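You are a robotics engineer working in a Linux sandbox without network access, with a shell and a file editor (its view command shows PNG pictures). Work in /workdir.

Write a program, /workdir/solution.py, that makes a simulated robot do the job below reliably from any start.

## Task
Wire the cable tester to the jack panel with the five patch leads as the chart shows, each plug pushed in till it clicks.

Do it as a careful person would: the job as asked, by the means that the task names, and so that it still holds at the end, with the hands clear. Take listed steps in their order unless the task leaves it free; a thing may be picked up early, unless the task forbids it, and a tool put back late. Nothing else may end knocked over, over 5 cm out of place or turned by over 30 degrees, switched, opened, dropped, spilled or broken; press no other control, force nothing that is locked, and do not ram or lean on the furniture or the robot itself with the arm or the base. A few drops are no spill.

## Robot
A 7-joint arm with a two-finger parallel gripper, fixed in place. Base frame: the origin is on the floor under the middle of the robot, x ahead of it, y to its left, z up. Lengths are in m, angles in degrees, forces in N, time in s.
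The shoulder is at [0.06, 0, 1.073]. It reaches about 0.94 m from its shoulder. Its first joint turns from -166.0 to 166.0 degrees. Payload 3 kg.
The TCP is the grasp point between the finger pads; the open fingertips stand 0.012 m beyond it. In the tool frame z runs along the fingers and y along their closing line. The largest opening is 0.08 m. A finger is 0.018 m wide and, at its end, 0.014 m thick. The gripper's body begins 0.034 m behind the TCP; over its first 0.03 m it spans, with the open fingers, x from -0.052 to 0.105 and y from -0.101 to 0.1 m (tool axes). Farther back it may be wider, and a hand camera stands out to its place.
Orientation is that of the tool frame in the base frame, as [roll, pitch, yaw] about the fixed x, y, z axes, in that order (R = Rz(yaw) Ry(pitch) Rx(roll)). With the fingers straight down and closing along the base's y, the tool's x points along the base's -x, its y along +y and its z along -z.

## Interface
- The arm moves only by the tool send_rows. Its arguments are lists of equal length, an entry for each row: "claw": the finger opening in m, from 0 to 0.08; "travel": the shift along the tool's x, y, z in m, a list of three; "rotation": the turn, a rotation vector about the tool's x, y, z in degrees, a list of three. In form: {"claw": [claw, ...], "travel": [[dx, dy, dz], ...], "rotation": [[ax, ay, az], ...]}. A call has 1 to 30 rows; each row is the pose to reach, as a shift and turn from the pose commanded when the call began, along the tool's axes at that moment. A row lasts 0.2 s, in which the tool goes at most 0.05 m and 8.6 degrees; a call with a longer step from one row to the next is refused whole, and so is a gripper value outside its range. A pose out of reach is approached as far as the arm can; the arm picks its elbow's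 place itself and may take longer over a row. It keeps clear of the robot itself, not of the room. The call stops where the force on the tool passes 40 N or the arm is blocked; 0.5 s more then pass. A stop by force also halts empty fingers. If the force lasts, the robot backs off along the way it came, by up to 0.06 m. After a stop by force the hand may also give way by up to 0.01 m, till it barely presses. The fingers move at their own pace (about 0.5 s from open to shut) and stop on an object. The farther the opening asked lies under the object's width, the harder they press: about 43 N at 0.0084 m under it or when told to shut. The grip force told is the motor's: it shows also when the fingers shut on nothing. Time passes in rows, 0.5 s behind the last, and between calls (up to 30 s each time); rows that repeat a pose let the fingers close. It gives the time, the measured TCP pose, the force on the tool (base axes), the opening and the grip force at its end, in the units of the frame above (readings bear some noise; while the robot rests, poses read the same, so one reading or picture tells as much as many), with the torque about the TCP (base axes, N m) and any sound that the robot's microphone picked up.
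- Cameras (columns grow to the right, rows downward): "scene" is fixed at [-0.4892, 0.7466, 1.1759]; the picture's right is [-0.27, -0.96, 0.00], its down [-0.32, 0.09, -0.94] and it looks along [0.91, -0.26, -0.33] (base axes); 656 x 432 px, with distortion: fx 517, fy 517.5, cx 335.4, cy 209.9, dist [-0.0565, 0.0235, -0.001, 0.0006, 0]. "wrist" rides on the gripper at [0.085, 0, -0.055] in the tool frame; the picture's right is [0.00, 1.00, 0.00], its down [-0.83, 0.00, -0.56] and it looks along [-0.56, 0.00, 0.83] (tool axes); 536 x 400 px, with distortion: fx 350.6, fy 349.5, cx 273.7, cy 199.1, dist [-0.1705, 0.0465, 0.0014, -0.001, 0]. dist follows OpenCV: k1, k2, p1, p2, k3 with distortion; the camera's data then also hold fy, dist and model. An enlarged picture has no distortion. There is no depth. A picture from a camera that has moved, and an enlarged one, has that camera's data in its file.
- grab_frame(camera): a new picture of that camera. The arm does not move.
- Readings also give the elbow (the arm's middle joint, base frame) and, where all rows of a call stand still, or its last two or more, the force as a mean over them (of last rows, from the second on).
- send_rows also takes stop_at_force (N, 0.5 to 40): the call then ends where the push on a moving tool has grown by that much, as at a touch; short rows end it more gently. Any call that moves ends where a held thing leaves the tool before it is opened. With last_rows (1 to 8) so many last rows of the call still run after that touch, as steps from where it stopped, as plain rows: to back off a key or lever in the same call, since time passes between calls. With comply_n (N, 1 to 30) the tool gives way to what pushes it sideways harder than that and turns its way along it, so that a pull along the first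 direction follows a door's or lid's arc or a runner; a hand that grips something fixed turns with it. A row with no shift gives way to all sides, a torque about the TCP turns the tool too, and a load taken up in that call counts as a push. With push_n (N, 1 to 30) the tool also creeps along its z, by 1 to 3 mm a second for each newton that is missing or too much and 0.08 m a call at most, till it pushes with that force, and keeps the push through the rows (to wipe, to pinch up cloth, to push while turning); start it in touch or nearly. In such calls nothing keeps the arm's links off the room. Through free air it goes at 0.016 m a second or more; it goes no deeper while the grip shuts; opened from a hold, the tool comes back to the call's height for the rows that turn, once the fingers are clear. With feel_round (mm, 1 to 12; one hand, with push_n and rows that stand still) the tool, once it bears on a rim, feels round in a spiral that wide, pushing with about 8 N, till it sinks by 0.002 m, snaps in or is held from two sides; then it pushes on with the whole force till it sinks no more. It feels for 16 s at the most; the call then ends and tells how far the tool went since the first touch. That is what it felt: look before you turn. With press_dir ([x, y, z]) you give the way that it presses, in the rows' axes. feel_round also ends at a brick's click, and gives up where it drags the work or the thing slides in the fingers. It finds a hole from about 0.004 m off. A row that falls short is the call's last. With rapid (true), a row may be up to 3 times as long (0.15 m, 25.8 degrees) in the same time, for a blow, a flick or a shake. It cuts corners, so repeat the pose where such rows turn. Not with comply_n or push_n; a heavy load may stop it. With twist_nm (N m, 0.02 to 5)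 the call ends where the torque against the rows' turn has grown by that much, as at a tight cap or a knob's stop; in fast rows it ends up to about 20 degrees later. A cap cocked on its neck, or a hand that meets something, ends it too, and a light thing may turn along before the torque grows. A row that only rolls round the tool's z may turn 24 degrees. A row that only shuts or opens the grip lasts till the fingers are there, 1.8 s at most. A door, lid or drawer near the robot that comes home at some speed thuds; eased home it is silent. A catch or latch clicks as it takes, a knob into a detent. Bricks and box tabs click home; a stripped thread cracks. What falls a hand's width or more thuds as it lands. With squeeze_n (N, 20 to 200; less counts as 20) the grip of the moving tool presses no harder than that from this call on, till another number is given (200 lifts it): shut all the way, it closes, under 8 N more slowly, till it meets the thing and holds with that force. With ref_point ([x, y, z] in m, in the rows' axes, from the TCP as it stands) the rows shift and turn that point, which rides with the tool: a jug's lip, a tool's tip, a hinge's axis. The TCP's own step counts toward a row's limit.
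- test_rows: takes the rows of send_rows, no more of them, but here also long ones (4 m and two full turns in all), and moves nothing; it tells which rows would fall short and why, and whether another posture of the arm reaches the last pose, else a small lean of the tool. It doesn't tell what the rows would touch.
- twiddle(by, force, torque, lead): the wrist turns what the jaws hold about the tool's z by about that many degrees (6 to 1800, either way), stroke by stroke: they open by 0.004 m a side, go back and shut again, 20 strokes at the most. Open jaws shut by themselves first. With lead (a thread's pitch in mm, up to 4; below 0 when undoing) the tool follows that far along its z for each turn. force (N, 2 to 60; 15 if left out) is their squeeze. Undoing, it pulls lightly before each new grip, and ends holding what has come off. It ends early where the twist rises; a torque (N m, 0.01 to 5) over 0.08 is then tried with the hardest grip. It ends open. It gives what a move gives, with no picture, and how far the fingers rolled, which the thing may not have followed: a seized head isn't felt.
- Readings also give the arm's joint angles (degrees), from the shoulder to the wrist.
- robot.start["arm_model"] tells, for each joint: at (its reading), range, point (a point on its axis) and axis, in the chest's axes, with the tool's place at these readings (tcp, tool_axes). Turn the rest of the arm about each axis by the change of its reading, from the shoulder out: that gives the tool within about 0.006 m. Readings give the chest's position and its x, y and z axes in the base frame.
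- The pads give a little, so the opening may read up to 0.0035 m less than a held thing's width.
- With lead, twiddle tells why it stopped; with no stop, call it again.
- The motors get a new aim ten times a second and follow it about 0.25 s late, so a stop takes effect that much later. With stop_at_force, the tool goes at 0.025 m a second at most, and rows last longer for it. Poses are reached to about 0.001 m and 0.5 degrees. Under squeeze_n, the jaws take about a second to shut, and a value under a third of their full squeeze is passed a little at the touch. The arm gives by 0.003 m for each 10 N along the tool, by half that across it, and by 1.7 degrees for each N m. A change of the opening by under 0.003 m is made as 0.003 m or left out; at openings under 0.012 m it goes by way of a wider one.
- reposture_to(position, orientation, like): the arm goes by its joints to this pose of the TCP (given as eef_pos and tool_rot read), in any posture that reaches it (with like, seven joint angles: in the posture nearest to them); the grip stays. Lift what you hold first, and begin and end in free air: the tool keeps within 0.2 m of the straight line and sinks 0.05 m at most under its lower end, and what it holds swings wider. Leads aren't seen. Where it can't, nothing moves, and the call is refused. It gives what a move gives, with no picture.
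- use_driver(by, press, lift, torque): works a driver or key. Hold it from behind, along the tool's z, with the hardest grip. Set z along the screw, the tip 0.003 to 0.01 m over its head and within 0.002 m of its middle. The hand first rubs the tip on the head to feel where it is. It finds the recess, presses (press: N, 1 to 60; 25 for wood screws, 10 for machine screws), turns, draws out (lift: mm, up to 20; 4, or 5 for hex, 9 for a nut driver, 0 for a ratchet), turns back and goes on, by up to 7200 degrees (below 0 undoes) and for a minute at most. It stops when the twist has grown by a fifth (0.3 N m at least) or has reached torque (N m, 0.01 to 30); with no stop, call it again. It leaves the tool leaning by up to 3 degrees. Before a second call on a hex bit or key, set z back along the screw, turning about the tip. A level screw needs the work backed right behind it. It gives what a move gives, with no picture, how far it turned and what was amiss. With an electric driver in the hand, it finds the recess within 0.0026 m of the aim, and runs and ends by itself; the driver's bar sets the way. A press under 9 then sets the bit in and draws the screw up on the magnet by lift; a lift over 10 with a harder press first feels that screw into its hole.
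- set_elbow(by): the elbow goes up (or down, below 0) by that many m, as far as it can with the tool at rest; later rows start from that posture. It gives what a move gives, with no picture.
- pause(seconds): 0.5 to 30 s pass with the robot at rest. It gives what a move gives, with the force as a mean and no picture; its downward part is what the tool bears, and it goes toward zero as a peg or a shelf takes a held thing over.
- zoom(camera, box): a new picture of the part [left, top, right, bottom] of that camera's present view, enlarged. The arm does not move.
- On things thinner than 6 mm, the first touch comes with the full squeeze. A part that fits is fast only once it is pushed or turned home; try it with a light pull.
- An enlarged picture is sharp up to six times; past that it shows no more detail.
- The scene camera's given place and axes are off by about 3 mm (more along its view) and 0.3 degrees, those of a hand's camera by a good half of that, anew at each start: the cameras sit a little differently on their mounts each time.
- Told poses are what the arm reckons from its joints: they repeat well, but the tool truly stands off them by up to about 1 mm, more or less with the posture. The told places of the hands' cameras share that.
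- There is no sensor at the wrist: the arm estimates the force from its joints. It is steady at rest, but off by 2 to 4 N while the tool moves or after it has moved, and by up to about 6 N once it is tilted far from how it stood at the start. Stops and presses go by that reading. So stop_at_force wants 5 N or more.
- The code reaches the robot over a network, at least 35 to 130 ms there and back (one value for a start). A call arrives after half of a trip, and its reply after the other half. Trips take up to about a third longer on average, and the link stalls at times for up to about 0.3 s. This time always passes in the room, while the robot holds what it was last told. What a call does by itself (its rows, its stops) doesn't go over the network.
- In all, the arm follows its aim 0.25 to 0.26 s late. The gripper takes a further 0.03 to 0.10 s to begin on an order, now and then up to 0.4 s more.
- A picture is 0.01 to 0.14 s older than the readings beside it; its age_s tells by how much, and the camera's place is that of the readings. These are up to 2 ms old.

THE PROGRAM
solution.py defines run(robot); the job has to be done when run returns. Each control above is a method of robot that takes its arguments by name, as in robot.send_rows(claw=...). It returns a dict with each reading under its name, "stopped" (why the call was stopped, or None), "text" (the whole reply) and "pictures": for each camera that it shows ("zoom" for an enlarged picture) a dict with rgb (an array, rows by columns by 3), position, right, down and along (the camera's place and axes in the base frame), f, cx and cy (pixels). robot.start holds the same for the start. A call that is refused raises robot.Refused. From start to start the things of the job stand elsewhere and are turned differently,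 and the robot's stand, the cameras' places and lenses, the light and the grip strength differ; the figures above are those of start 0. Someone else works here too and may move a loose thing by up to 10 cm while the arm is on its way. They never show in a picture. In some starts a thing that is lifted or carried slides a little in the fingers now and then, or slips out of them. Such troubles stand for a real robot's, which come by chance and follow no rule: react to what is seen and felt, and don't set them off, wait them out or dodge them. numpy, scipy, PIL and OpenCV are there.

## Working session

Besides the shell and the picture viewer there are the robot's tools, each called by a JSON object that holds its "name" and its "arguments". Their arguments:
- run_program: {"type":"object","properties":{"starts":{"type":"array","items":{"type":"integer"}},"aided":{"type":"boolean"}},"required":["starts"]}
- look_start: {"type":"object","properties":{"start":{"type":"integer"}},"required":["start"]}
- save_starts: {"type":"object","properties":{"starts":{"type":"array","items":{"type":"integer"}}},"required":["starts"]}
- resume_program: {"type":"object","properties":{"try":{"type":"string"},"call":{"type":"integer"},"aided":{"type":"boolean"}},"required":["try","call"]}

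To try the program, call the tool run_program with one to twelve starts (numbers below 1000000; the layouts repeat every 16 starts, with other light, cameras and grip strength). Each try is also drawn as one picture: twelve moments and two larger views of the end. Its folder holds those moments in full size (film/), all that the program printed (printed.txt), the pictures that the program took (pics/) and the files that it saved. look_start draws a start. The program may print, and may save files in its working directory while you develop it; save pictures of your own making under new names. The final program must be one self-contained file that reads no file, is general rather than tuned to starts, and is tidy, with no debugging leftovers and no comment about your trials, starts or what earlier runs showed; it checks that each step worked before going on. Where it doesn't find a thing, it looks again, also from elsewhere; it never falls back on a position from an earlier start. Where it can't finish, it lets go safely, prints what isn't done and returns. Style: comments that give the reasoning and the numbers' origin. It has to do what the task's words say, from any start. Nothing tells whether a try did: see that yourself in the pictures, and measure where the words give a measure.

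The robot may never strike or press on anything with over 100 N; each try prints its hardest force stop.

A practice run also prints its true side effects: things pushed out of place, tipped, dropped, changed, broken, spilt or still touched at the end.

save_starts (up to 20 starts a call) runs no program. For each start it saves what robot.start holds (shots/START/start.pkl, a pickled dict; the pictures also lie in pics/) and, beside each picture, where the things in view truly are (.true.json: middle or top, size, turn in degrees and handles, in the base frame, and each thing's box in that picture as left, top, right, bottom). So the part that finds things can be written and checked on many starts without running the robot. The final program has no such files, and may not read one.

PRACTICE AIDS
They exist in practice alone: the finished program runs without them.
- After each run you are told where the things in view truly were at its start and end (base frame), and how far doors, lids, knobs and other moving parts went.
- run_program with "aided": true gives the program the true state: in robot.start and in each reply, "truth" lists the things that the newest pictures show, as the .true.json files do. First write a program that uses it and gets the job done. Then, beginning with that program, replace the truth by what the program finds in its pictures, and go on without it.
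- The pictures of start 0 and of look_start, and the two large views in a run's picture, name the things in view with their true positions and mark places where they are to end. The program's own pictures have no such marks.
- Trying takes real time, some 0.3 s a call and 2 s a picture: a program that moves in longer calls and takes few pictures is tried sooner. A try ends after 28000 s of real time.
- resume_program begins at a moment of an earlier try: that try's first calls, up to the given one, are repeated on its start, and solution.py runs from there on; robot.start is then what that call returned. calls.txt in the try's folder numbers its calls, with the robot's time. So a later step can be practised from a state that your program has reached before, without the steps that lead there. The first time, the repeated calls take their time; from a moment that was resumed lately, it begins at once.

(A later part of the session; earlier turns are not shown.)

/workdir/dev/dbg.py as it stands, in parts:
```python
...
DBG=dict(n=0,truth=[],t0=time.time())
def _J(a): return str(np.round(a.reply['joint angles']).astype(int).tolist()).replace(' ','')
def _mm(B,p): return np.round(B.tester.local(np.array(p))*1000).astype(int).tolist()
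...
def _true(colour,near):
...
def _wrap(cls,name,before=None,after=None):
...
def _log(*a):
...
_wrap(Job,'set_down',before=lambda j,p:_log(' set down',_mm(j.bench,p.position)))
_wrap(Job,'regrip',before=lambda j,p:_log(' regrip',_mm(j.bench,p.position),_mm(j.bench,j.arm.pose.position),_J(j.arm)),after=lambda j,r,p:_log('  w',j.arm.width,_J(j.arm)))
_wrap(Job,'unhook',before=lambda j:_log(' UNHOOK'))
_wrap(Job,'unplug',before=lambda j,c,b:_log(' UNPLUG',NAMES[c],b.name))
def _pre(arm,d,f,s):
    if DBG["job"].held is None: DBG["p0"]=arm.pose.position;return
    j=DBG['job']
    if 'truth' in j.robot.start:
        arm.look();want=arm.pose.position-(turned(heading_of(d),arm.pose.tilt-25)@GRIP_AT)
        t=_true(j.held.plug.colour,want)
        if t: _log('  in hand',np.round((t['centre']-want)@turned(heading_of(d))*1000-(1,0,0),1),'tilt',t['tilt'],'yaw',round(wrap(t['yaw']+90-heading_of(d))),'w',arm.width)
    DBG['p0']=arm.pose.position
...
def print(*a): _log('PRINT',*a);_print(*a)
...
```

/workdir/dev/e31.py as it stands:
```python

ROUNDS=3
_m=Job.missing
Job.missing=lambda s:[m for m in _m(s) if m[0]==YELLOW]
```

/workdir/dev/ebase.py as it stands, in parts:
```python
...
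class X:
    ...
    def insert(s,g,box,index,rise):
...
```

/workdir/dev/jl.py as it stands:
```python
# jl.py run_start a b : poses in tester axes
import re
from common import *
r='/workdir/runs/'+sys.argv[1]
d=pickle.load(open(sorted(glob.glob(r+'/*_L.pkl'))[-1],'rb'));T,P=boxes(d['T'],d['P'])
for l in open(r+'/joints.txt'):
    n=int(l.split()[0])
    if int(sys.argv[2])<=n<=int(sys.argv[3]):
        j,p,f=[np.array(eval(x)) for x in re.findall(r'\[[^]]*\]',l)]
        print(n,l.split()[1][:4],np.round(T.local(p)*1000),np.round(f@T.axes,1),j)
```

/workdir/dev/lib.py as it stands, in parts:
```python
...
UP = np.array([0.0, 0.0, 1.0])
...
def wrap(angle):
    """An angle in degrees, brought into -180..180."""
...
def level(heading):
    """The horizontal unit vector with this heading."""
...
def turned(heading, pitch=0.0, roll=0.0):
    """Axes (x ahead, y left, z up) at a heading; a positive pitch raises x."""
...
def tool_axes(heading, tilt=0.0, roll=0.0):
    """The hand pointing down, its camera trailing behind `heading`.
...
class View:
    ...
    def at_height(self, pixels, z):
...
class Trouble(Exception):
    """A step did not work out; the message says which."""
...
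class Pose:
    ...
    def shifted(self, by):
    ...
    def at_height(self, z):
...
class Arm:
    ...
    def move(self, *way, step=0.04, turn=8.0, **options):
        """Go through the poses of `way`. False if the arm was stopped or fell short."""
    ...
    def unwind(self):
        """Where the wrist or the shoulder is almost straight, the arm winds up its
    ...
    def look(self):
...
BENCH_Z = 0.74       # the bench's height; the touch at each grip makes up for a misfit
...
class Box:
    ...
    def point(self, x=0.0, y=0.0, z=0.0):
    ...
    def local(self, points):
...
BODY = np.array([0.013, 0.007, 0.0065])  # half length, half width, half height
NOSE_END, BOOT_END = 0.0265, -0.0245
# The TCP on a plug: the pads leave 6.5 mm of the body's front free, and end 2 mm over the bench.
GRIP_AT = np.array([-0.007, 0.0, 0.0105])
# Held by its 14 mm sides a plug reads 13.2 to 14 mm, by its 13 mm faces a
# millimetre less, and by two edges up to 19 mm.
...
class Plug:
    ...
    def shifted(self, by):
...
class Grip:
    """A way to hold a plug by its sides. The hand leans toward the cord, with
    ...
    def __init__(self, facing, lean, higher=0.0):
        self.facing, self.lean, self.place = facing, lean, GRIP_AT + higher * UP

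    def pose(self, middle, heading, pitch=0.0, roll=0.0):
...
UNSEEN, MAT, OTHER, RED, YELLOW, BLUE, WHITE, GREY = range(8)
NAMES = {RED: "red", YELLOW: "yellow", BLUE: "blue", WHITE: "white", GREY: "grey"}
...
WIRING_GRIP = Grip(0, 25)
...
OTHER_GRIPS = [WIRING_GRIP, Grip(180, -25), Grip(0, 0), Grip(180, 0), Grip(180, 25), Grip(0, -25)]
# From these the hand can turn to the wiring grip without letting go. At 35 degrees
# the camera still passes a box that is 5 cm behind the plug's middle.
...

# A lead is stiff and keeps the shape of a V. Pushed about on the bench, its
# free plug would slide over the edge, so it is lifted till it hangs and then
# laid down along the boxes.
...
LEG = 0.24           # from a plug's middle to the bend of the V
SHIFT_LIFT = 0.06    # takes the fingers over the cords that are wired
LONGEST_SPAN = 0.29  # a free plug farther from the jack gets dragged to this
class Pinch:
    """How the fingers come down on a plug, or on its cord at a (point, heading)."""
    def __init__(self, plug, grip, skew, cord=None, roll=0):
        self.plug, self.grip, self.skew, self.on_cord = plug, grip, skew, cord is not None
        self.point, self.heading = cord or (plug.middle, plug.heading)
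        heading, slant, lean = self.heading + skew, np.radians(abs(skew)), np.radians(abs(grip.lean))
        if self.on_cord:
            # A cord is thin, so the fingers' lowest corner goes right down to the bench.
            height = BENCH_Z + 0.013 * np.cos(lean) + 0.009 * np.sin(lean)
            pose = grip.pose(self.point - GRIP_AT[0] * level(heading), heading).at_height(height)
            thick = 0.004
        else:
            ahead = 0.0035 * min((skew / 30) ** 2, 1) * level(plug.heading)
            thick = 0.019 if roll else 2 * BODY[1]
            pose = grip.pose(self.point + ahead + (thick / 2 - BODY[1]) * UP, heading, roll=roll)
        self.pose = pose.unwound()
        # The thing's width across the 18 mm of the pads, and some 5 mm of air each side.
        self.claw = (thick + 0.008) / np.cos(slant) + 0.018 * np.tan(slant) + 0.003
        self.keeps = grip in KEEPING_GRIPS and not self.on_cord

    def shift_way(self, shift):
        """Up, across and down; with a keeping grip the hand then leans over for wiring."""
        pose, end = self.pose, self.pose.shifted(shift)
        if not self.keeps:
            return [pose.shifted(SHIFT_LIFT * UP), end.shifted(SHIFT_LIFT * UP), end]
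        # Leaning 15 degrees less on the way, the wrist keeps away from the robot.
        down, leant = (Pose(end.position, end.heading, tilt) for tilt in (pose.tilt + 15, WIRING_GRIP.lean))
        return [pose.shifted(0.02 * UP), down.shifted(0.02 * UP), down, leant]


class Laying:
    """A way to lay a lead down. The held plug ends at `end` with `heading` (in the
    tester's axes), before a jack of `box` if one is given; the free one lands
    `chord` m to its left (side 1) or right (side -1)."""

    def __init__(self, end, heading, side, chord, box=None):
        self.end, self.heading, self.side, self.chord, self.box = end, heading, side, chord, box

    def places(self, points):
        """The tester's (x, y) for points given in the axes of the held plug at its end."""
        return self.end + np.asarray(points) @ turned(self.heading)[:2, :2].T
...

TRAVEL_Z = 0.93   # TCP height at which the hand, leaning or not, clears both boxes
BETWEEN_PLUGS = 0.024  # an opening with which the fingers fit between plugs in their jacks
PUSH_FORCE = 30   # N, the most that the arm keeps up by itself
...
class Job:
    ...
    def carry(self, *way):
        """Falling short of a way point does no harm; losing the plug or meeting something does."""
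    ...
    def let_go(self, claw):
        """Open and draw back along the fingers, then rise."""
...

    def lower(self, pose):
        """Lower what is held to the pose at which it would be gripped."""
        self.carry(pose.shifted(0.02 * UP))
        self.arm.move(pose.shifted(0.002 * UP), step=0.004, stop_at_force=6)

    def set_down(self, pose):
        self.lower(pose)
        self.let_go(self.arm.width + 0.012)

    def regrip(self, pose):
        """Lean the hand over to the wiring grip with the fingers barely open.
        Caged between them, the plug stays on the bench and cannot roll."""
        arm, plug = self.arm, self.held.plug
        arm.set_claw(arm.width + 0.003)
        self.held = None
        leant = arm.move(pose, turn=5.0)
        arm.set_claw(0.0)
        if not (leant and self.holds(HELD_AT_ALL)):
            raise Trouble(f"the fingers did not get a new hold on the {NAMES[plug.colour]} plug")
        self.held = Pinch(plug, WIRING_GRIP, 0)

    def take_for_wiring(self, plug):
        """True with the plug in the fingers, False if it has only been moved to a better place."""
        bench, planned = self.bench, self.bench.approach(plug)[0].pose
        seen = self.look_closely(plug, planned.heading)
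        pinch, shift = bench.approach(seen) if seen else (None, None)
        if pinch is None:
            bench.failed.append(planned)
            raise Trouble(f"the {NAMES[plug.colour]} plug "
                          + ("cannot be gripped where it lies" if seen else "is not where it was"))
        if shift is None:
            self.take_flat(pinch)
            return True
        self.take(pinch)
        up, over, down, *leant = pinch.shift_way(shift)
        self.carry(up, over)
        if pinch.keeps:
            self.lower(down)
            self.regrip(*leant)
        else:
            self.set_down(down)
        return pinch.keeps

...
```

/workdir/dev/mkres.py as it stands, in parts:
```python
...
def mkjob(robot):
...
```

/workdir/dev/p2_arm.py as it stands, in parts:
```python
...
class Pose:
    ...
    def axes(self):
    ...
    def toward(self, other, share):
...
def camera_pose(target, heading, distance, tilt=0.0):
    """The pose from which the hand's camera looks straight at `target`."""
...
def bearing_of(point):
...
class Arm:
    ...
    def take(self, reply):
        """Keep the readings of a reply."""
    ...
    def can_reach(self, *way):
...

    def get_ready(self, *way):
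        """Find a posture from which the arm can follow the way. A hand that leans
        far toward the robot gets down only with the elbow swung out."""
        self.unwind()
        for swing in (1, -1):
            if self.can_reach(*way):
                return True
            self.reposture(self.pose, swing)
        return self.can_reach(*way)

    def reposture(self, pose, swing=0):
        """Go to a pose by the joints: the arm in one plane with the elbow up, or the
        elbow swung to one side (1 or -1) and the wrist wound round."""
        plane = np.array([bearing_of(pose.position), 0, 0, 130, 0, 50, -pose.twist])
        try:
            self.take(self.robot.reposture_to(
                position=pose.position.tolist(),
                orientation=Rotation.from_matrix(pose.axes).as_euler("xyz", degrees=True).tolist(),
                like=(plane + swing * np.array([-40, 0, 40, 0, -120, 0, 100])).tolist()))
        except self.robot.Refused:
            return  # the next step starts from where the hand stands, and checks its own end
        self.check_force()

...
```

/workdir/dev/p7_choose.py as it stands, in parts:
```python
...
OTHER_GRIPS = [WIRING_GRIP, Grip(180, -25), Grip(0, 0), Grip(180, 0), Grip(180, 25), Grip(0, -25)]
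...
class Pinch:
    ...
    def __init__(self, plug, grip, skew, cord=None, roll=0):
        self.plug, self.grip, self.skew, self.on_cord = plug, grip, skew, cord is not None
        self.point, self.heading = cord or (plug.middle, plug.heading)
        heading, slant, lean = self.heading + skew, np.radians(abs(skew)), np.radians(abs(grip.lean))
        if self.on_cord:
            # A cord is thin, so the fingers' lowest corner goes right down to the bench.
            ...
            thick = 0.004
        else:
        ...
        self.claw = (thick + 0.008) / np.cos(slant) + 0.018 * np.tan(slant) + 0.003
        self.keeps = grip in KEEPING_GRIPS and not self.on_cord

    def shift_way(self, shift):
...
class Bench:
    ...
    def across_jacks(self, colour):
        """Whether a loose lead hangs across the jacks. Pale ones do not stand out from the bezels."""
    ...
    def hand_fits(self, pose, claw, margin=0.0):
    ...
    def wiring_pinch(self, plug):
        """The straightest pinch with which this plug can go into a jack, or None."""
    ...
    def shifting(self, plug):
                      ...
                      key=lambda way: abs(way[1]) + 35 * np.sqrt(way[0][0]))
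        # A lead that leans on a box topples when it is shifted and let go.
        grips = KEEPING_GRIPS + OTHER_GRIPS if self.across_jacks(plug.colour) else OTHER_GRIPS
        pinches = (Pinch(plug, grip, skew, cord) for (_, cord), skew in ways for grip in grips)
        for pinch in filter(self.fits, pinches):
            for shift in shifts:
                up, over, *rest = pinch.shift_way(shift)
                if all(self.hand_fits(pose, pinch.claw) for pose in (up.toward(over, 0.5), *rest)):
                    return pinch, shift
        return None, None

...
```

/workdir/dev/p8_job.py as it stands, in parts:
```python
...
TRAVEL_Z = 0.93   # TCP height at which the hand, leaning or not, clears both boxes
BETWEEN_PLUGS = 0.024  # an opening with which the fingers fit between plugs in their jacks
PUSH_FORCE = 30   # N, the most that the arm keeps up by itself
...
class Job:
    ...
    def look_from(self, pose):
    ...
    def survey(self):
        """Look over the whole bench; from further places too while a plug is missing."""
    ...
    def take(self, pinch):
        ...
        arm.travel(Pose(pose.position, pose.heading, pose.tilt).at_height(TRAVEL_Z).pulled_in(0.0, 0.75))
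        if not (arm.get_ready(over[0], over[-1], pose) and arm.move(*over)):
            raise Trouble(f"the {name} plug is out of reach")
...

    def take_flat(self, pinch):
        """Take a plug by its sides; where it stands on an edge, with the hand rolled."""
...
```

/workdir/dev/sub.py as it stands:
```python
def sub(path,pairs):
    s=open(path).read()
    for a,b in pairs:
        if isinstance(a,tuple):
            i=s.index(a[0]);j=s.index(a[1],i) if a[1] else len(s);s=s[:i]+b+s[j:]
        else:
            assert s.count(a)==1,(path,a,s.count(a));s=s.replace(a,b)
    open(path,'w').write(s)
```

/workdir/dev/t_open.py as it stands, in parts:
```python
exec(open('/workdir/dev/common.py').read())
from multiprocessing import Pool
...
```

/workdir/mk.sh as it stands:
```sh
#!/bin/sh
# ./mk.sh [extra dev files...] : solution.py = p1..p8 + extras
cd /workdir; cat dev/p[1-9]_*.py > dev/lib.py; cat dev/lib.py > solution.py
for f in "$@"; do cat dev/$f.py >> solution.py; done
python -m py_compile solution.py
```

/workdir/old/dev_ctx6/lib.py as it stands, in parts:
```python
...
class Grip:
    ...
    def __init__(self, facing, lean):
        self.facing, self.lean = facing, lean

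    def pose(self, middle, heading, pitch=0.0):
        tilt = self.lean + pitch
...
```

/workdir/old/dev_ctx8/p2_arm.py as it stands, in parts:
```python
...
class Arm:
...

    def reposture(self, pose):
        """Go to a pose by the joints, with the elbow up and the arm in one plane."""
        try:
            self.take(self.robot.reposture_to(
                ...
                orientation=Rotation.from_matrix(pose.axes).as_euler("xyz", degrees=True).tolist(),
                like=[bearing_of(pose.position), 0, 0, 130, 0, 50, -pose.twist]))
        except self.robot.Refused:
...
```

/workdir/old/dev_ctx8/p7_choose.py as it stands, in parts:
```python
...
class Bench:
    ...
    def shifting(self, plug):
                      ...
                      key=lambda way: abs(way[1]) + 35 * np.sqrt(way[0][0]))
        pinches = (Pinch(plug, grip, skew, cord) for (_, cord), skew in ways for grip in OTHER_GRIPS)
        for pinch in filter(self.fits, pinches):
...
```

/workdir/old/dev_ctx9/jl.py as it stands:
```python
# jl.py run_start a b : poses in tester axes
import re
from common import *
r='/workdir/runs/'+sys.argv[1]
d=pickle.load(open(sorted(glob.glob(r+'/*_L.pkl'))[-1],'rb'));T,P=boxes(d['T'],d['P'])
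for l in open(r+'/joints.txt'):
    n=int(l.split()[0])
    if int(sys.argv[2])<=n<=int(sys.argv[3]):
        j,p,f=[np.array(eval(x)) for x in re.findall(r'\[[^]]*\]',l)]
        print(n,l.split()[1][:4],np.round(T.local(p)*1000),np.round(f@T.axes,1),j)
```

{"name": "resume_program", "arguments": {"try": "034_start28", "call": 40, "aided": true}}

```text
start 28: the program ran to its end; ended at 80 s after 17 calls; force stops 0; side effects: lt yellow lead b is still touched; picture: runs/037_start28/film.png
truly, at the start (base frame, m): red patch lead middle [0.264, 0.462, 0.743]; red patch plug middle [0.171, 0.367, 0.746], turned 124.0 degrees; red patch plug middle [0.14, 0.413, 0.746], turned 123.0 degrees; yellow patch lead middle [0.37, 0.394, 0.811]; yellow patch plug middle [0.341, 0.312, 0.747], turned 133.0 degrees; yellow patch plug middle [0.303, 0.353, 0.748], turned 133.0 degrees; white patch lead middle [0.396, 0.23, 0.743]; white patch plug middle [0.512, 0.156, 0.746], turned -154.0 degrees; white patch plug middle [0.462, 0.131, 0.746], turned -154.0 degrees; blue patch lead middle [0.724, 0.062, 0.743]; blue patch plug middle [0.657, -0.051, 0.746], turned 141.0 degrees; blue patch plug middle [0.614, -0.016, 0.746], turned 141.0 degrees; grey patch lead middle [0.848, -0.069, 0.743]; grey patch plug middle [0.748, -0.158, 0.746], turned 120.0 degrees; grey patch plug middle [0.721, -0.109, 0.746], turned 120.0 degrees
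truly, at the end (base frame, m): red patch lead middle [0.264, 0.462, 0.743]; red patch plug middle [0.171, 0.367, 0.746], turned 124.0 degrees; red patch plug middle [0.14, 0.413, 0.746], turned 123.0 degrees; yellow patch lead middle [0.321, 0.391, 0.792]; yellow patch plug middle [0.34, 0.312, 0.748], turned 135.0 degrees; yellow patch plug middle [0.245, 0.293, 0.755], turned 137.0 degrees; white patch lead middle [0.396, 0.23, 0.743]; white patch plug middle [0.512, 0.156, 0.746], turned -154.0 degrees; white patch plug middle [0.462, 0.131, 0.746], turned -154.0 degrees; blue patch lead middle [0.724, 0.062, 0.743]; blue patch plug middle [0.657, -0.051, 0.746], turned 141.0 degrees; blue patch plug middle [0.614, -0.016, 0.746], turned 141.0 degrees; grey patch lead middle [0.848, -0.069, 0.743]; grey patch plug middle [0.748, -0.158, 0.746], turned 120.0 degrees; grey patch plug middle [0.721, -0.109, 0.746], turned 120.0 degrees
```

```bash
cd /workdir && cat runs/037_start28/log.txt | cut -c1-260; python dev/show.py 3 037/28:1:c 037/28:2:c 037/28:3:c 037/28:4:c 037/28:6:c 037/28:7:c
```

```text
[70s #1 c1] start lean -20 w 0.0137 G 39.1 F [-1.0, 0.7, 1.9] [-137, 93, -23] plug-tcp [10.1 -0.3 -7.1] t 110 yaw 2 [0.738, 0.767] [30,22,18,148,-143,11,-38]
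[71s #2 c3] soft lean -20 w 0.0141 G 20.8 F [-0.8, 0.9, 4.6] [-137, 93, -25] plug-tcp [10.8  0.4 -6.7] t 109 yaw 1 [0.737, 0.766] [30,22,18,148,-144,11,-38]
[73s #3 c5] lean lean -5 w 0.0141 G 20.3 F [-0.4, 0.1, -0.6] [-135, 92, -27] plug-tcp [12.4  0.  -5.6] t 104 yaw 0 [0.739, 0.764] [83,32,-38,143,-107,-19,-68]
[75s #4 c7] lean lean 10 w 0.0141 G 20.5 F [-2.9, 0.6, 2.4] [-133, 93, -25] plug-tcp [13.4 -0.4 -2.7] t 119 yaw 0 [0.738, 0.774] [65,38,-12,120,-164,-33,-7]
[76s #4 c8]   short [ 2.  2. -1.] 0 [65,38,-12,120,-164,-33,-7]
[76s #4 c9]   short [ 2.  2. -0.] 0 [65,38,-12,120,-164,-33,-7]
[76s #5 c10] lean lean 10 w 0.0141 G 20.1 F [-2.6, 0.7, 2.5] [-134, 93, -25] plug-tcp [13.3 -0.2 -2.3] t 119 yaw 0 [0.738, 0.774] [65,38,-12,120,-164,-33,-7]
[77s #5 c11]   short [ 2.  3. -0.] 0 [65,38,-12,120,-164,-32,-7]
[78s #5 c12]   short [ 4.  4. -0.] 0 [65,38,-12,121,-163,-32,-7]
[78s #6 c13] lean lean 10 w 0.0141 G 20.4 F [-0.9, 2.3, 2.2] [-135, 93, -26] plug-tcp [13.1 -0.4 -2.5] t 119 yaw 0 [0.737, 0.773] [65,38,-12,121,-163,-32,-7]
[79s #6 c14]   short [3. 4. 1.] 0 [64,39,-12,120,-163,-33,-7]
[79s #7 c15] shut lean 10 w 0.0137 G 39.0 F [0.4, 2.2, 6.3] [-136, 93, -26] plug-tcp [12.7 -0.4 -2.3] t 119 yaw 0 [0.737, 0.773] [64,39,-12,120,-163,-33,-7]
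[80s #7 c16]   short [ 3.  4. 31.] 0 [64,39,-12,120,-163,-33,-7]
[80s #8 c17] up lean 10 w 0.0137 G 38.2 F [0.4, 2.3, 6.0] [-136, 93, -26] plug-tcp [12.7 -0.4 -2.3] t 119 yaw 0 [0.737, 0.773] [64,39,-12,120,-163,-33,-7]
```

```bash
cd /workdir && cat > /tmp/ed.py <<'EOF'
import sys;sys.path.insert(0,'/workdir/dev')
from sub import sub
sub('/workdir/dev/p4_plan.py',[
("""# The TCP on a plug: the pads leave 6.5 mm of the body's front free, and end 2 mm over the bench.
GRIP_AT = np.array([-0.007, 0.0, 0.0105])
""","""# The pads meet a plug round this spot, which lies 8 mm beyond the TCP. They then
# leave 6.5 mm of the body's front free, and end 2 mm over the bench.
PADS_AT, PADS_BEYOND = np.array([-0.0036, 0.0, 0.0033]), 0.008
"""),
("""        self.facing, self.lean, self.place = facing, lean, GRIP_AT + higher * UP
""","""        self.facing, self.lean = facing, lean
        self.place = PADS_AT + higher * UP - PADS_BEYOND * tool_axes(0, lean)[:, 2]
""")])
sub('/workdir/dev/p7_choose.py',[
(("# From these the hand can turn","\n# A lead is stiff"),"""# From these a plug can be turned to the wiring grip without letting go. At 35
# degrees the camera still passes a box that is 5 cm behind the plug's middle.
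KEEPING_GRIPS = [Grip(0, 0), Grip(0, -15), Grip(0, -30), Grip(0, -35)]
"""),
("grip.pose(self.point - GRIP_AT[0] * level(heading), heading)","grip.pose(self.point - PADS_AT[0] * level(heading), heading)"),
(('    def shift_way(self, shift):','\n\nclass Laying'),'''    def shift_way(self, shift):
        """Up, across and down; with a keeping grip the hand then leans over for wiring."""
        pose, end = self.pose, self.pose.shifted(shift)
        if not self.keeps:
            return [pose.shifted(SHIFT_LIFT * UP), end.shifted(SHIFT_LIFT * UP), end]
        leaning = [Grip(0, lean).pose(self.point + shift, pose.heading) for lean in (0, 10, 20, 31)]
        return [pose.shifted(0.02 * UP), leaning[0].at_height(TRAVEL_Z), *leaning]
'''),
("SHIFT_LIFT = 0.06 ","TRAVEL_Z = 0.93      # TCP height at which the hand, leaning or not, clears both boxes\nSHIFT_LIFT = 0.06 "),
])
sub('/workdir/dev/p8_job.py',[
("TRAVEL_Z = 0.93   # TCP height at which the hand, leaning or not, clears both boxes\n",""),
(('    def regrip(self, pose):','    def take_for_wiring'),'''    def pivot(self, upright, *leaning):
        """Turn the plug in a loose hold: the hand leans over while the bench holds the boot up."""
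        arm = self.arm
        arm.unwind()
        self.carry(upright.shifted(0.025 * UP))
        leant = arm.move(upright, *leaning, step=0.004, turn=5.0, squeeze_n=20, stop_at_force=30)
        arm.move(arm.pose.shifted(0.01 * UP), squeeze_n=200)
        if not leant:
            raise Trouble(f"the {NAMES[self.held.plug.colour]} plug would not turn in the fingers")
        self.held = Pinch(self.held.plug, WIRING_GRIP, 0)

'''),
("""        up, over, down, *leant = pinch.shift_way(shift)
        self.carry(up, over)
        if pinch.keeps:
            self.lower(down)
            self.regrip(*leant)
        else:
            self.set_down(down)
""","""        up, over, *down = pinch.shift_way(shift)
        self.carry(up, over)
        (self.pivot if pinch.keeps else self.set_down)(*down)
"""),
(('    def lower(self, pose):','    def pivot'),'''    def set_down(self, pose):
        self.carry(pose.shifted(0.02 * UP))
        self.arm.move(pose.shifted(0.002 * UP), step=0.004, stop_at_force=6)
        self.let_go(self.arm.width + 0.012)

'''),
])
sub('/workdir/dev/dbg.py',[
(("_wrap(Job,'regrip'","_wrap(Job,'unhook'"),'''def _pv(j,r,*p):
    arm=j.arm
    if 'truth' in j.robot.start:
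        arm.look();t=_true(j.held.plug.colour,arm.pose.position);h=arm.pose.heading
        if t: _log('  pivot lean',round(arm.pose.tilt),'w',arm.width,'G',arm.reply['grasp_force'],'plug-tcp',np.round((t['centre']-arm.pose.position)@turned(h)*1000,1),'t',t['tilt'],_J(arm))
_wrap(Job,'pivot',before=lambda j,*p:(_log(' pivot',_mm(j.bench,p[0].position),_J(j.arm)),_pv(j,0)),after=_pv)
'''),
("@GRIP_AT)","@WIRING_GRIP.place)"),
])
EOF
python /tmp/ed.py && grep -n "GRIP_AT\|def tool_axes" -A0 dev/p*.py dev/dbg.py; sed -n '/def tool_axes/,/^$/p' dev/p1_geom.py; sed -i 's/^ROUNDS=3/ROUNDS=4/' dev/e31.py; ./mk.sh dbg e31; cd dev; python -c "
from lib import *
for l in (25,0,-25,-35): print(l,Grip(0,l).place)"; python t_open.py | cut -c1-200
```

```text
dev/p1_geom.py:42:def tool_axes(heading, tilt=0.0, roll=0.0):
def tool_axes(heading, tilt=0.0, roll=0.0):
    """The hand pointing down, its camera trailing behind `heading`.

25 [-0.00698095  0.          0.01055046]
0 [-0.0036  0.      0.0113]
-25 [-0.00021905  0.          0.01055046]
-35 [0.00098861 0.         0.00985322]
0 (9s) yP+1 c1 SH0,0,0; wP+1 c0; gP+1 c0; bP+1 c0; rP+1 c0
1 (9s) yP+1 c-3 SH0,-35,0; wP+1 c1; gP+1 c0; rT-1 c0; bP+1 c0
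2 (19s) wT-1 c3; gT-1 c1; bT-1 c3 SH180,-25,0; yP+1 c4 SH180,-25,0; rP+1 c0
3 (11s) wP+1 c0; yP+1 c0; gP+1 c0; rT-1 c1; bT-1 c3 SH180,-25,0
4 (13s) yT+1 c-1; wT-1 c4 SH180,-25,-60; gP+1 c0; rT-1 c0; bT-1 c3 SH180,-25,0
5 (16s) wP+1 c0; gT-1 c0; rP+1 c0; bT-1 c3 SH180,-25,0; yP+1 c3 SH180,-25,0
6 (19s) wP+1 c4 SH180,-25,-45; gP+1 c0; rT-1 c2; bT-1 c3 SH180,-25,0; yP+1 c3 SH180,-25,0
7 (15s) wP+1 c1; gP+1 c0; rP+1 c0; bT-1 c0; yP+1 c0
8 (11s) wT+1 c3; bP+1 c0; yT-1 c0; gT-1 c3 SH180,-25,0,cord36; rP+1 c0
9 (16s) wP+1 c0; gP+1 c0; yP+1 c4 SH180,-25,0; rP+1 c4; bT-1 c4 SH180,-25,0
10 (15s) wT-1 c2; gT-1 c1; yT-1 c4 SH180,-25,0; rP+1 c0; bT-1 c4 SH180,-25,0
11 (12s) wT+1 c2; gP+1 c1; yP+1 c3 SH180,-25,0; bP+1 c3 SH180,-25,0; rP+1 c0
12 (9s) yP+1 c3 SH0,-30,0; wP+1 c2; gP+1 c0; rT-1 c0; bT-1 c0
13 (9s) wP+1 c0; bP+1 c1; rT-1 c0; gP+1 c3 SH0,0,0; yP+1 c3 SH0,0,0,cord48
14 (10s) yP+1 c0; gP+1 c1; wP+1 c3 SH180,-25,-45; rT-1 c0; bT-1 c4 SH180,-25,0
15 (9s) wP+1 c4 SH180,-25,-15; gP+1 c0; bP+1 c4 SH180,-25,0; rT-1 c0; yP+1 c5 SH180,-25,0
```

{"name": "run_program", "arguments": {"starts": [28], "aided": true}}

```text
start 28: the program ran to its end; ended at 397 s after 167 calls; force stops 0; side effects: none; picture: runs/038_start28/film.png
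truly, at the start (base frame, m): red patch lead middle [0.264, 0.462, 0.743]; red patch plug middle [0.171, 0.367, 0.746], turned 124.0 degrees; red patch plug middle [0.14, 0.413, 0.746], turned 123.0 degrees; yellow patch lead middle [0.37, 0.394, 0.811]; yellow patch plug middle [0.341, 0.312, 0.747], turned 133.0 degrees; yellow patch plug middle [0.303, 0.353, 0.748], turned 133.0 degrees; white patch lead middle [0.396, 0.23, 0.743]; white patch plug middle [0.512, 0.156, 0.746], turned -154.0 degrees; white patch plug middle [0.462, 0.131, 0.746], turned -154.0 degrees; blue patch lead middle [0.724, 0.062, 0.743]; blue patch plug middle [0.657, -0.051, 0.746], turned 141.0 degrees; blue patch plug middle [0.614, -0.016, 0.746], turned 141.0 degrees; grey patch lead middle [0.848, -0.069, 0.743]; grey patch plug middle [0.748, -0.158, 0.746], turned 120.0 degrees; grey patch plug middle [0.721, -0.109, 0.746], turned 120.0 degrees
truly, at the end (base frame, m): red patch lead middle [0.343, 0.187, 0.753]; red patch plug middle [0.381, 0.35, 0.785], turned -45.0 degrees; red patch plug middle [0.503, 0.098, 0.748], turned -109.0 degrees; yellow patch lead middle [0.238, 0.684, 0.745]; yellow patch plug middle [0.338, 0.583, 0.749], turned -88.0 degrees; yellow patch plug middle [0.158, 0.583, 0.749], turned 155.0 degrees; white patch lead middle [0.395, 0.17, 0.76]; white patch plug middle [0.407, 0.325, 0.785], turned -45.0 degrees; white patch plug middle [0.516, 0.216, 0.785], turned -45.0 degrees; blue patch lead middle [0.724, 0.062, 0.743]; blue patch plug middle [0.657, -0.051, 0.746], turned 141.0 degrees; blue patch plug middle [0.614, -0.016, 0.746], turned 141.0 degrees; grey patch lead middle [0.848, -0.069, 0.743]; grey patch plug middle [0.748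, -0.158, 0.746], turned 120.0 degrees; grey patch plug middle [0.721, -0.109, 0.746], turned 120.0 degrees; wiring chart middle [0.729, 0.515, 0.873], turned -48.0 degrees
Trying again, as the yellow plug did not click into the panel.
Not done: the yellow lead is not in the tester.
Not done: the yellow lead is not in the panel.
```

```bash
cd /workdir && cat runs/038_start28/log.txt | cut -c1-230 | head -28
```

```text
[27s #9 c23] survey 3 seated  | r[-149,196]h167 r[-138,251]h167 y[-65,94]h176 y[-68,37]h178 b[-107,-386]h-174 b[-102,-442]h-172 w[-110,-173]h-107 w[-57,-191]h-109 g[-96,-528]h165 g[-110,-582]h165
[44s #10 c27]  close yellow sc 0.92 moved [0. 0.] err [ 1.4 -0.2 -1.5] -2 size [0.014, 0.013, 0.051] tilt 95 [0.739, 0.756]
[44s #10 c27]  take yellow 0 -30 skew 0  twist 165
[57s #10 c36]   w 0.0137 F 39.0 dz 0.3 [-1,36,46,145,-138,30,-53]
[60s #10 c37]  pivot [-142, 94, -26] [-58,49,109,159,-58,58,-122]
[60s #11 c38]   pivot lean 0 w 0.0137 G 39.3 plug-tcp [ 4.4  0.2 -8.5] t 124 [-58,49,109,159,-58,58,-122]
[60s #11 c39] REFUSED reposture_to it found no way there; nothing moved
[66s #12 c43]   pivot lean 31 w 0.0137 G 39.4 plug-tcp [ 6.2  0.  -3.3] t 122 [-18,55,63,138,-50,65,-131]
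[66s #12 c43]  lay panel 1.0 0.28
[80s #12 c47] REFUSED reposture_to it found no way there; nothing moved
[91s #13 c54]   in hand [-1.7 -0.7  6.9] tilt 116 yaw 0 w 0.0137
[110s #13 c55]   push 30 4 False [14.8 -1.6  0.4] [-35,39,40,132,-104,5,52] 
[112s #14 c58]   in hand [-1.5  0.3  6.5] tilt 116 yaw 0 w 0.0137
[130s #14 c59]   push 30 7 False [15.1 -0.4  5.1] [-35,38,40,133,-102,4,51] 
[133s #15 c64]   in hand [-2.5 -0.3  6.4] tilt 124 yaw 0 w 0.0137
[152s #15 c65]   push 30 6 False [17.5  6.1  0. ] [-47,50,50,131,-131,10,70] 
[154s #16 c68]   in hand [-0.8  0.5  7.3] tilt 110 yaw 0 w 0.0137
[173s #16 c69]   push 30 7 False [13.6 -0.9  5.8] [-31,33,38,137,-72,8,26] 
[174s #16 c70]  lay K 1.0 0.14 [  0. 360.] 195
[195s #16 c76]  set down [7, 362, -27]
[200s #16 c80] PRINT Trying again, as the yellow plug did not click into the panel.
[215s #19 c89] survey 3 seated  | r[-148,196]h167 r[-138,251]h167 y[-5,358]h-161 y[122,230]h-49 b[-108,-386]h-174 b[-102,-441]h-174 w[-112,-172]h-113 w[-57,-191]h-107 g[-97,-528]h165 g[-111,-582]h165
[228s #20 c92]  close white sc 0.91 moved [-1.4  0.6] err [-1.4 -1.1  0.5] 1 size [0.014, 0.013, 0.051] tilt 90 [0.74, 0.753]
[228s #20 c92]  take white 0 25 skew 30  twist -56
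[239s #20 c99]   w 0.0137 F 39.2 dz 0.4 [-104,-37,135,155,-8,-9,83]
[239s #20 c99]  lay panel 1.0 0.25
[259s #21 c109]   in hand [1.7 0.3 1.6] tilt 98 yaw 0 w 0.0137
[259s #21 c110] STOPPED send_rows ['push_n', 'feel_round', 'press_dir'] stopped in row 3: it sank and bears again, or is held from two sides; the commanded pose is now the measured one [-2.6, -0.5, 0.5] [0.5097, 0.2098, 0.7953]
```

```bash
cd /workdir
cat > /tmp/ed.py <<'EOF'
import sys;sys.path.insert(0,'/workdir/dev')
from sub import sub
sub('/workdir/dev/p7_choose.py',[
(("# From these a plug can be turned","\n# A lead is stiff"),""),
("        self.keeps = grip in KEEPING_GRIPS and not self.on_cord\n",""),
(('    def shift_way(self, shift):','\n\nclass Laying'),'''    def shift_way(self, shift):
        """Up, across and down."""
        end = self.pose.shifted(shift)
        return self.pose.shifted(SHIFT_LIFT * UP), end.shifted(SHIFT_LIFT * UP), end
'''),
("TRAVEL_Z = 0.93      # TCP height at which the hand, leaning or not, clears both boxes\n",""),
("""        # A lead that leans on a box topples when it is shifted and let go.
        grips = KEEPING_GRIPS + OTHER_GRIPS if self.across_jacks(plug.colour) else OTHER_GRIPS
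""",""),
("for grip in grips)","for grip in OTHER_GRIPS)"),
("""                up, over, *rest = pinch.shift_way(shift)
                if all(self.hand_fits(pose, pinch.claw) for pose in (up.toward(over, 0.5), *rest)):
""","""                up, over, down = pinch.shift_way(shift)
                if self.hand_fits(up.toward(over, 0.5), pinch.claw) and self.hand_fits(down, pinch.claw):
"""),
])
sub('/workdir/dev/p8_job.py',[
("BETWEEN_PLUGS = 0.024 ","TRAVEL_Z = 0.93   # TCP height at which the hand, leaning or not, clears both boxes\nBETWEEN_PLUGS = 0.024 "),
(('    def pivot(self','    def take_for_wiring'),''),
("""        up, over, *down = pinch.shift_way(shift)
        self.carry(up, over)
        (self.pivot if pinch.keeps else self.set_down)(*down)
        return pinch.keeps
""","""        up, over, down = pinch.shift_way(shift)
        self.carry(up, over)
        self.set_down(down)
        return False
"""),
("        if not (arm.get_ready(over[0], over[-1], pose) and arm.move(*over)):","        arm.unwind()\n        if not (arm.can_reach(over[0], over[-1], pose) and arm.move(*over)):"),
])
sub('/workdir/dev/p2_arm.py',[
(('    def get_ready(self','        try:\n            self.take(self.robot.reposture_to('),'''    def reposture(self, pose):
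        """Go to a pose by the joints, with the arm in one plane and the elbow up."""
'''),
("like=(plane + swing * np.array([-40, 0, 40, 0, -120, 0, 100])).tolist()))","like=[bearing_of(pose.position), 0, 0, 130, 0, 50, -pose.twist]))"),
])
sub('/workdir/dev/dbg.py',[(("def _pv(j","_wrap(Job,'unhook'"),"")])
EOF
python /tmp/ed.py; diff old/dev_ctx8/p2_arm.py dev/p2_arm.py | grep -n "like" ; cat > dev/b_lad.py <<'EOF'
def run(robot):
    j=mkjob(robot);arm,B=j.arm,j.bench;T=B.tester
    def plugs(tag):
        v=j.look_from(camera_pose(T.point(-0.08,0.07,-0.04),T.heading,0.36,-5))
        ts=sorted([t for t in DBG['truth'] if t['name']=='yellow patch plug'],key=lambda t:-T.local(np.array(t['centre']))[1])
        L=[t for t in DBG['truth'] if t['name']=='yellow patch lead']
        _log(tag,*[f"{_mm(B,t['centre'])} h{wrap(t['yaw']+90-T.heading):.0f} t{t['tilt']} {t['foot_top_z']}" for t in ts],'lead',_mm(B,L[0]['centre']) if L else None)
        out=[]
        for t in ts:
            c=np.array(t['centre']);c[2]=BENCH_Z+BODY[2];out.append(Plug(YELLOW,c+0.001*level(t['yaw']+90),t['yaw']+90))
        return out
    def shift(k,dx,dy,turn=0,lift=0.015):
        p=plugs('see')[k];g=Grip(180,-25);pin=Pinch(p,g,0);j.take(pin)
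        end=Pinch(Plug(YELLOW,p.middle+T.axes@(dx,dy,0),p.heading+turn),g,0).pose
        j.carry(pin.pose.shifted(lift*UP),end.shifted(lift*UP));j.set_down(end)
    def test(k):
        p=plugs('end')[k];j.survey()
        pin=B.wiring_pinch(p);_log('pinch',pin and pin.skew)
        if pin: j.take_flat(pin)
    EXP
EOF
exp(){ sed "s/EXP/$1/" dev/b_lad.py > /tmp/b.py; python dev/mkres.py 034/28 10 /tmp/b.py && ./mk.sh dbg e_res; }; exp "shift(0,-.035,0);shift(1,-.075,0);shift(0,-.04,0);test(0)"
```

```text
(no output)
```

{"name": "resume_program", "arguments": {"try": "034_start28", "call": 23, "aided": true}}

```text
start 28: the program crashed; ended at 85 s after 37 calls; force stops 0; side effects: none; picture: runs/039_start28/film.png
truly, at the start (base frame, m): red patch lead middle [0.264, 0.462, 0.743]; red patch plug middle [0.171, 0.367, 0.746], turned 124.0 degrees; red patch plug middle [0.14, 0.413, 0.746], turned 123.0 degrees; yellow patch lead middle [0.37, 0.394, 0.811]; yellow patch plug middle [0.341, 0.312, 0.747], turned 133.0 degrees; yellow patch plug middle [0.303, 0.353, 0.748], turned 133.0 degrees; white patch lead middle [0.396, 0.23, 0.743]; white patch plug middle [0.512, 0.156, 0.746], turned -154.0 degrees; white patch plug middle [0.462, 0.131, 0.746], turned -154.0 degrees; blue patch lead middle [0.724, 0.062, 0.743]; blue patch plug middle [0.657, -0.051, 0.746], turned 141.0 degrees; blue patch plug middle [0.614, -0.016, 0.746], turned 141.0 degrees; grey patch lead middle [0.848, -0.069, 0.743]; grey patch plug middle [0.748, -0.158, 0.746], turned 120.0 degrees; grey patch plug middle [0.721, -0.109, 0.746], turned 120.0 degrees
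truly, at the end (base frame, m): red patch lead middle [0.264, 0.462, 0.743]; red patch plug middle [0.171, 0.367, 0.746], turned 124.0 degrees; red patch plug middle [0.14, 0.413, 0.746], turned 123.0 degrees; yellow patch lead middle [0.346, 0.365, 0.798]; yellow patch plug middle [0.289, 0.259, 0.749], turned 135.0 degrees; yellow patch plug middle [0.279, 0.327, 0.748], turned 132.0 degrees; white patch lead middle [0.397, 0.229, 0.743]; blue patch lead middle [0.724, 0.062, 0.743]; blue patch plug middle [0.657, -0.051, 0.746], turned 141.0 degrees; blue patch plug middle [0.614, -0.016, 0.746], turned 141.0 degrees; grey patch lead middle [0.848, -0.069, 0.743]; grey patch plug middle [0.748, -0.158, 0.746], turned 120.0 degrees; grey patch plug middle [0.721, -0.109, 0.746], turned 120.0 degrees
Traceback (most recent call last):
  File "solution.py", line 1873, in run
    shift(0,-.035,0);shift(1,-.075,0);shift(0,-.04,0);test(0)
                                      ~~~~~^^^^^^^^^^
  File "solution.py", line 1866, in shift
    p=plugs('see')[k];g=Grip(180,-25);pin=Pinch(p,g,0);j.take(pin)
                                                       ~~~~~~^^^^^
  File "solution.py", line 1786, in g
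    r=f(self,*a,**k)
  File "solution.py", line 1458, in take
    raise Trouble(f"the fingers did not get down beside the {name} plug")
<run_path>.Trouble: the fingers did not get down beside the yellow plug
```

```bash
cd /workdir && cat runs/039_start28/log.txt | cut -c1-230; python dev/show.py 3 039/28:1 039/28:2 039/28:3
```

```text
[30s #2 c3] see [-65, 94, -35] h178 t95 [0.739, 0.756] [-67, 38, -36] h178 t90 [0.74, 0.753] lead [12, 75, 28]
[30s #2 c3]  take yellow 180 -25 skew 0  twist -12
[39s #2 c9]   w 0.0137 F 39.4 dz -0.4 [-10,42,52,145,-128,32,110]
[40s #2 c10]  set down [-101, 94, -26]
[47s #2 c15]   short [-17. -47.  63.] 2 [-31,-35,72,153,-106,-33,120]
[51s #3 c17] see [-99, 95, -33] h177 t99 [0.738, 0.762] [-67, 38, -36] h178 t90 [0.74, 0.753] lead [0, 85, 19]
[51s #3 c17]  take yellow 180 -25 skew 0  twist -5
[62s #3 c24]   w 0.0137 F 39.4 dz -0.7 [144,-60,-118,148,-130,44,87]
[64s #3 c25]  set down [-143, 38, -26]
[64s #3 c27] STOPPED send_rows ['stop_at_force'] stopped in row 5: the force on the tool changed by as much as was asked; the commanded pose now lies on the row's line, as far alo [-0.5, 0.7, 0.3] [0.288, 0.2591, 0.7634]
[70s #3 c29]   short [ 0.  1. 35.] 0 [72,-16,-43,169,-102,5,86]
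[74s #3 c31]   short [-24.  17.  56.] 2 [-26,-30,58,157,-118,-33,118]
[78s #4 c33] see [-100, 93, -35] h177 t97 [0.739, 0.758] [-141, 38, -34] h180 t100 [0.738, 0.76] lead [-26, 72, 15]
[78s #4 c33]  take yellow 180 -25 skew 0  twist -14
[85s #4 c37]   short [ -1.  -1. -17.] 0 [-101,-28,164,163,5,-33,20]
```

View /workdir/pics/t.png

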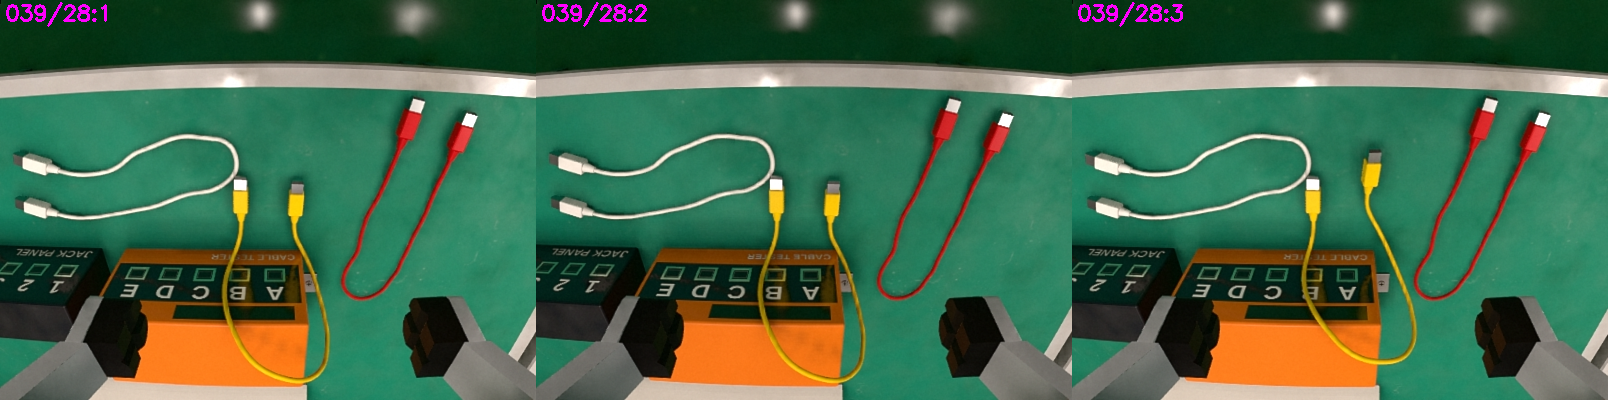

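```bash
cd /workdir && cat > dev/exp.sh <<'EOF'
#!/bin/sh
cd /workdir; sed "s/EXP/$1/" dev/b_lad.py > /tmp/b.py; python dev/mkres.py 034/28 10 /tmp/b.py && ./mk.sh dbg e_res
EOF
chmod +x dev/exp.sh; dev/exp.sh "shift(1,-.07,0,0,0.06);test(1);arm.look()"
```

```text
(no output)
```

{"name": "resume_program", "arguments": {"try": "034_start28", "call": 23, "aided": true}}

```text
start 28: the program crashed; ended at 38 s after 8 calls; force stops 0; side effects: none; picture: runs/040_start28/film.png
truly, at the start (base frame, m): red patch lead middle [0.264, 0.462, 0.743]; red patch plug middle [0.171, 0.367, 0.746], turned 124.0 degrees; red patch plug middle [0.14, 0.413, 0.746], turned 123.0 degrees; yellow patch lead middle [0.37, 0.394, 0.811]; yellow patch plug middle [0.341, 0.312, 0.747], turned 133.0 degrees; yellow patch plug middle [0.303, 0.353, 0.748], turned 133.0 degrees; white patch lead middle [0.396, 0.23, 0.743]; white patch plug middle [0.512, 0.156, 0.746], turned -154.0 degrees; white patch plug middle [0.462, 0.131, 0.746], turned -154.0 degrees; blue patch lead middle [0.724, 0.062, 0.743]; blue patch plug middle [0.657, -0.051, 0.746], turned 141.0 degrees; blue patch plug middle [0.614, -0.016, 0.746], turned 141.0 degrees; grey patch lead middle [0.848, -0.069, 0.743]; grey patch plug middle [0.748, -0.158, 0.746], turned 120.0 degrees; grey patch plug middle [0.721, -0.109, 0.746], turned 120.0 degrees
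truly, at the end (base frame, m): red patch lead middle [0.264, 0.462, 0.743]; red patch plug middle [0.171, 0.367, 0.746], turned 124.0 degrees; red patch plug middle [0.14, 0.413, 0.746], turned 123.0 degrees; yellow patch lead middle [0.37, 0.394, 0.811]; yellow patch plug middle [0.341, 0.312, 0.747], turned 133.0 degrees; yellow patch plug middle [0.303, 0.353, 0.748], turned 133.0 degrees; white patch lead middle [0.396, 0.23, 0.743]; blue patch lead middle [0.724, 0.062, 0.743]; blue patch plug middle [0.657, -0.051, 0.746], turned 141.0 degrees; blue patch plug middle [0.614, -0.016, 0.746], turned 141.0 degrees; grey patch lead middle [0.848, -0.069, 0.743]; grey patch plug middle [0.748, -0.158, 0.746], turned 120.0 degrees; grey patch plug middle [0.721, -0.109, 0.746], turned 120.0 degrees; wiring chart middle [0.729, 0.515, 0.873], turned -48.0 degrees
Traceback (most recent call last):
  File "solution.py", line 1873, in run
    shift(1,-.07,0,0,0.06);test(1);arm.look()
    ~~~~~^^^^^^^^^^^^^^^^^
  File "solution.py", line 1866, in shift
    p=plugs('see')[k];g=Grip(180,-25);pin=Pinch(p,g,0);j.take(pin)
                                                       ~~~~~~^^^^^
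  File "solution.py", line 1786, in g
    r=f(self,*a,**k)
  File "solution.py", line 1458, in take
    raise Trouble(f"the fingers did not get down beside the {name} plug")
<run_path>.Trouble: the fingers did not get down beside the yellow plug
```

```bash
cd /workdir && cat runs/040_start28/log.txt | cut -c1-230; python dev/show.py 3 040/28:3 040/28:5 040/28:7
```

```text
[30s #2 c3] see [-65, 94, -35] h178 t95 [0.739, 0.756] [-67, 38, -36] h178 t90 [0.74, 0.753] lead [12, 75, 28]
[30s #2 c3]  take yellow 180 -25 skew 0  twist -5Traceback (most recent call last):
  File "/workdir/dev/show.py", line 6, in <module>
    im=pickle.load(open(glob.glob(f'/workdir/runs/{run}/{int(n):03d}_L.pkl')[0],'rb'))['rgb'].copy()
                        ~~~~~~~~~~~~~~~~~~~~~~~~~~~~~~~~~~~~~~~~~~~~~~~~~~~~^^^
IndexError: list index out of range
```

```bash
cd /workdir/dev && python jl.py 040_start28 1 9 | cut -c1-170; python jl.py 039_start28 16 38 | cut -c1-170; tail -3 ../runs/040_start28/calls.txt | cut -c1-300
```

```text
1 send [-161.   72.  212.] [-0.8  1.8  0.4] [ 60 -31  -5 160  -2  56  11]
4 send [-68.  39. 147.] [ 0.4 -0.   0.5] [ 41 -11   3 166 -20   0  21]
6 send [-67.  38.  -5.] [ 0.6 -0.8  0.4] [-103  -30  149  159  -19  -33   28]
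7 send [-67.  38.  -4.] [ 0.7 -0.1  0. ] [-103  -30  150  159  -20  -32   29]
8 send [-66.  38. -22.] [-0.1  0.1  0.6] [-115  -31  164  158   -8  -32   18]
16 repo [-161.   72.  212.] [1.1 0.5 0.5] [ 54 -30   1 160   1  56   9]
18 send [-68.  39. 146.] [-0.1  0.6  0.7] [ 38 -11   8 167 -12  -1  15]
20 send [-67.  38.  -5.] [ 0.6 -0.1  1.3] [ 145  -52 -117  149 -126   38   90]
21 send [-68.  39.  -5.] [ 0.1 -0.4  1.1] [ 144  -54 -116  150 -127   39   89]
22 send [-67.  38.  -3.] [-0.4  0.4 -0.1] [ 144  -53 -116  150 -126   40   89]
23 send [-68.  38. -27.] [ 0.8 -0.1  1.6] [ 144  -60 -118  148 -130   44   87]
24 send [-68.  38. -27.] [0.8 0.1 1.5] [ 144  -60 -118  148 -130   44   87]
25 send [-144.   38.  -11.] [ 1.2 -0.2 -1.9] [ 133  -54 -116  161 -135   43   91]
26 send [-143.   38.   -7.] [-0.8 -0.6 -2.7] [ 132  -54 -115  161 -135   43   91]
27 send [-142.   38.  -20.] [0.1 0.8 0.3] [ 134  -56 -118  160 -137   44   92]
28 send [-142.   38.  -20.] [0.1 1.  0.5] [ 134  -56 -118  160 -137   44   92]
29 send [-155.   38.  111.] [ 1.9  0.3 -1.3] [  72  -16  -43  169 -102    5   86]
30 send [-155.   39.  146.] [ 0.8  0.5 -1.9] [ -13  -23   44  162 -113  -22  110]
31 send [-156.   43.  156.] [ 0.7 -0.4 -0.6] [ -26  -30   58  157 -118  -33  118]
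32 repo [-161.   72.  212.] [-0.6 -0.6 -0.7] [ 52 -31   2 160   2  56   8]
34 send [-101.   94.  146.] [0.6 1.1 1.1] [ 35 -16  22 171 -11   1  26]
36 send [-100.   92.   -5.] [ 1.7 -0.6  1.2] [-96 -27 157 164  -1 -33  25]
37 send [-99.  93. -10.] [ 0.7 -0.8  0.6] [-101  -28  164  163    5  -33   20]
29 35.2 s send_rows
30 35.9 s send_rows
31 38.2 s send_rows
```

```bash
cd /workdir && sed -i 's/g=Grip(180,-25);pin=Pinch(p,g,0);j.take(pin)/g=Grip(180,0);pin=Pinch(p,g,0);_log("fits",B.hand_fits(pin.pose,pin.claw));j.take(pin)/' dev/b_lad.py; dev/exp.sh "shift(1,-.07,0,0,0.06);test(1);arm.look()"
```

```text
(no output)
```

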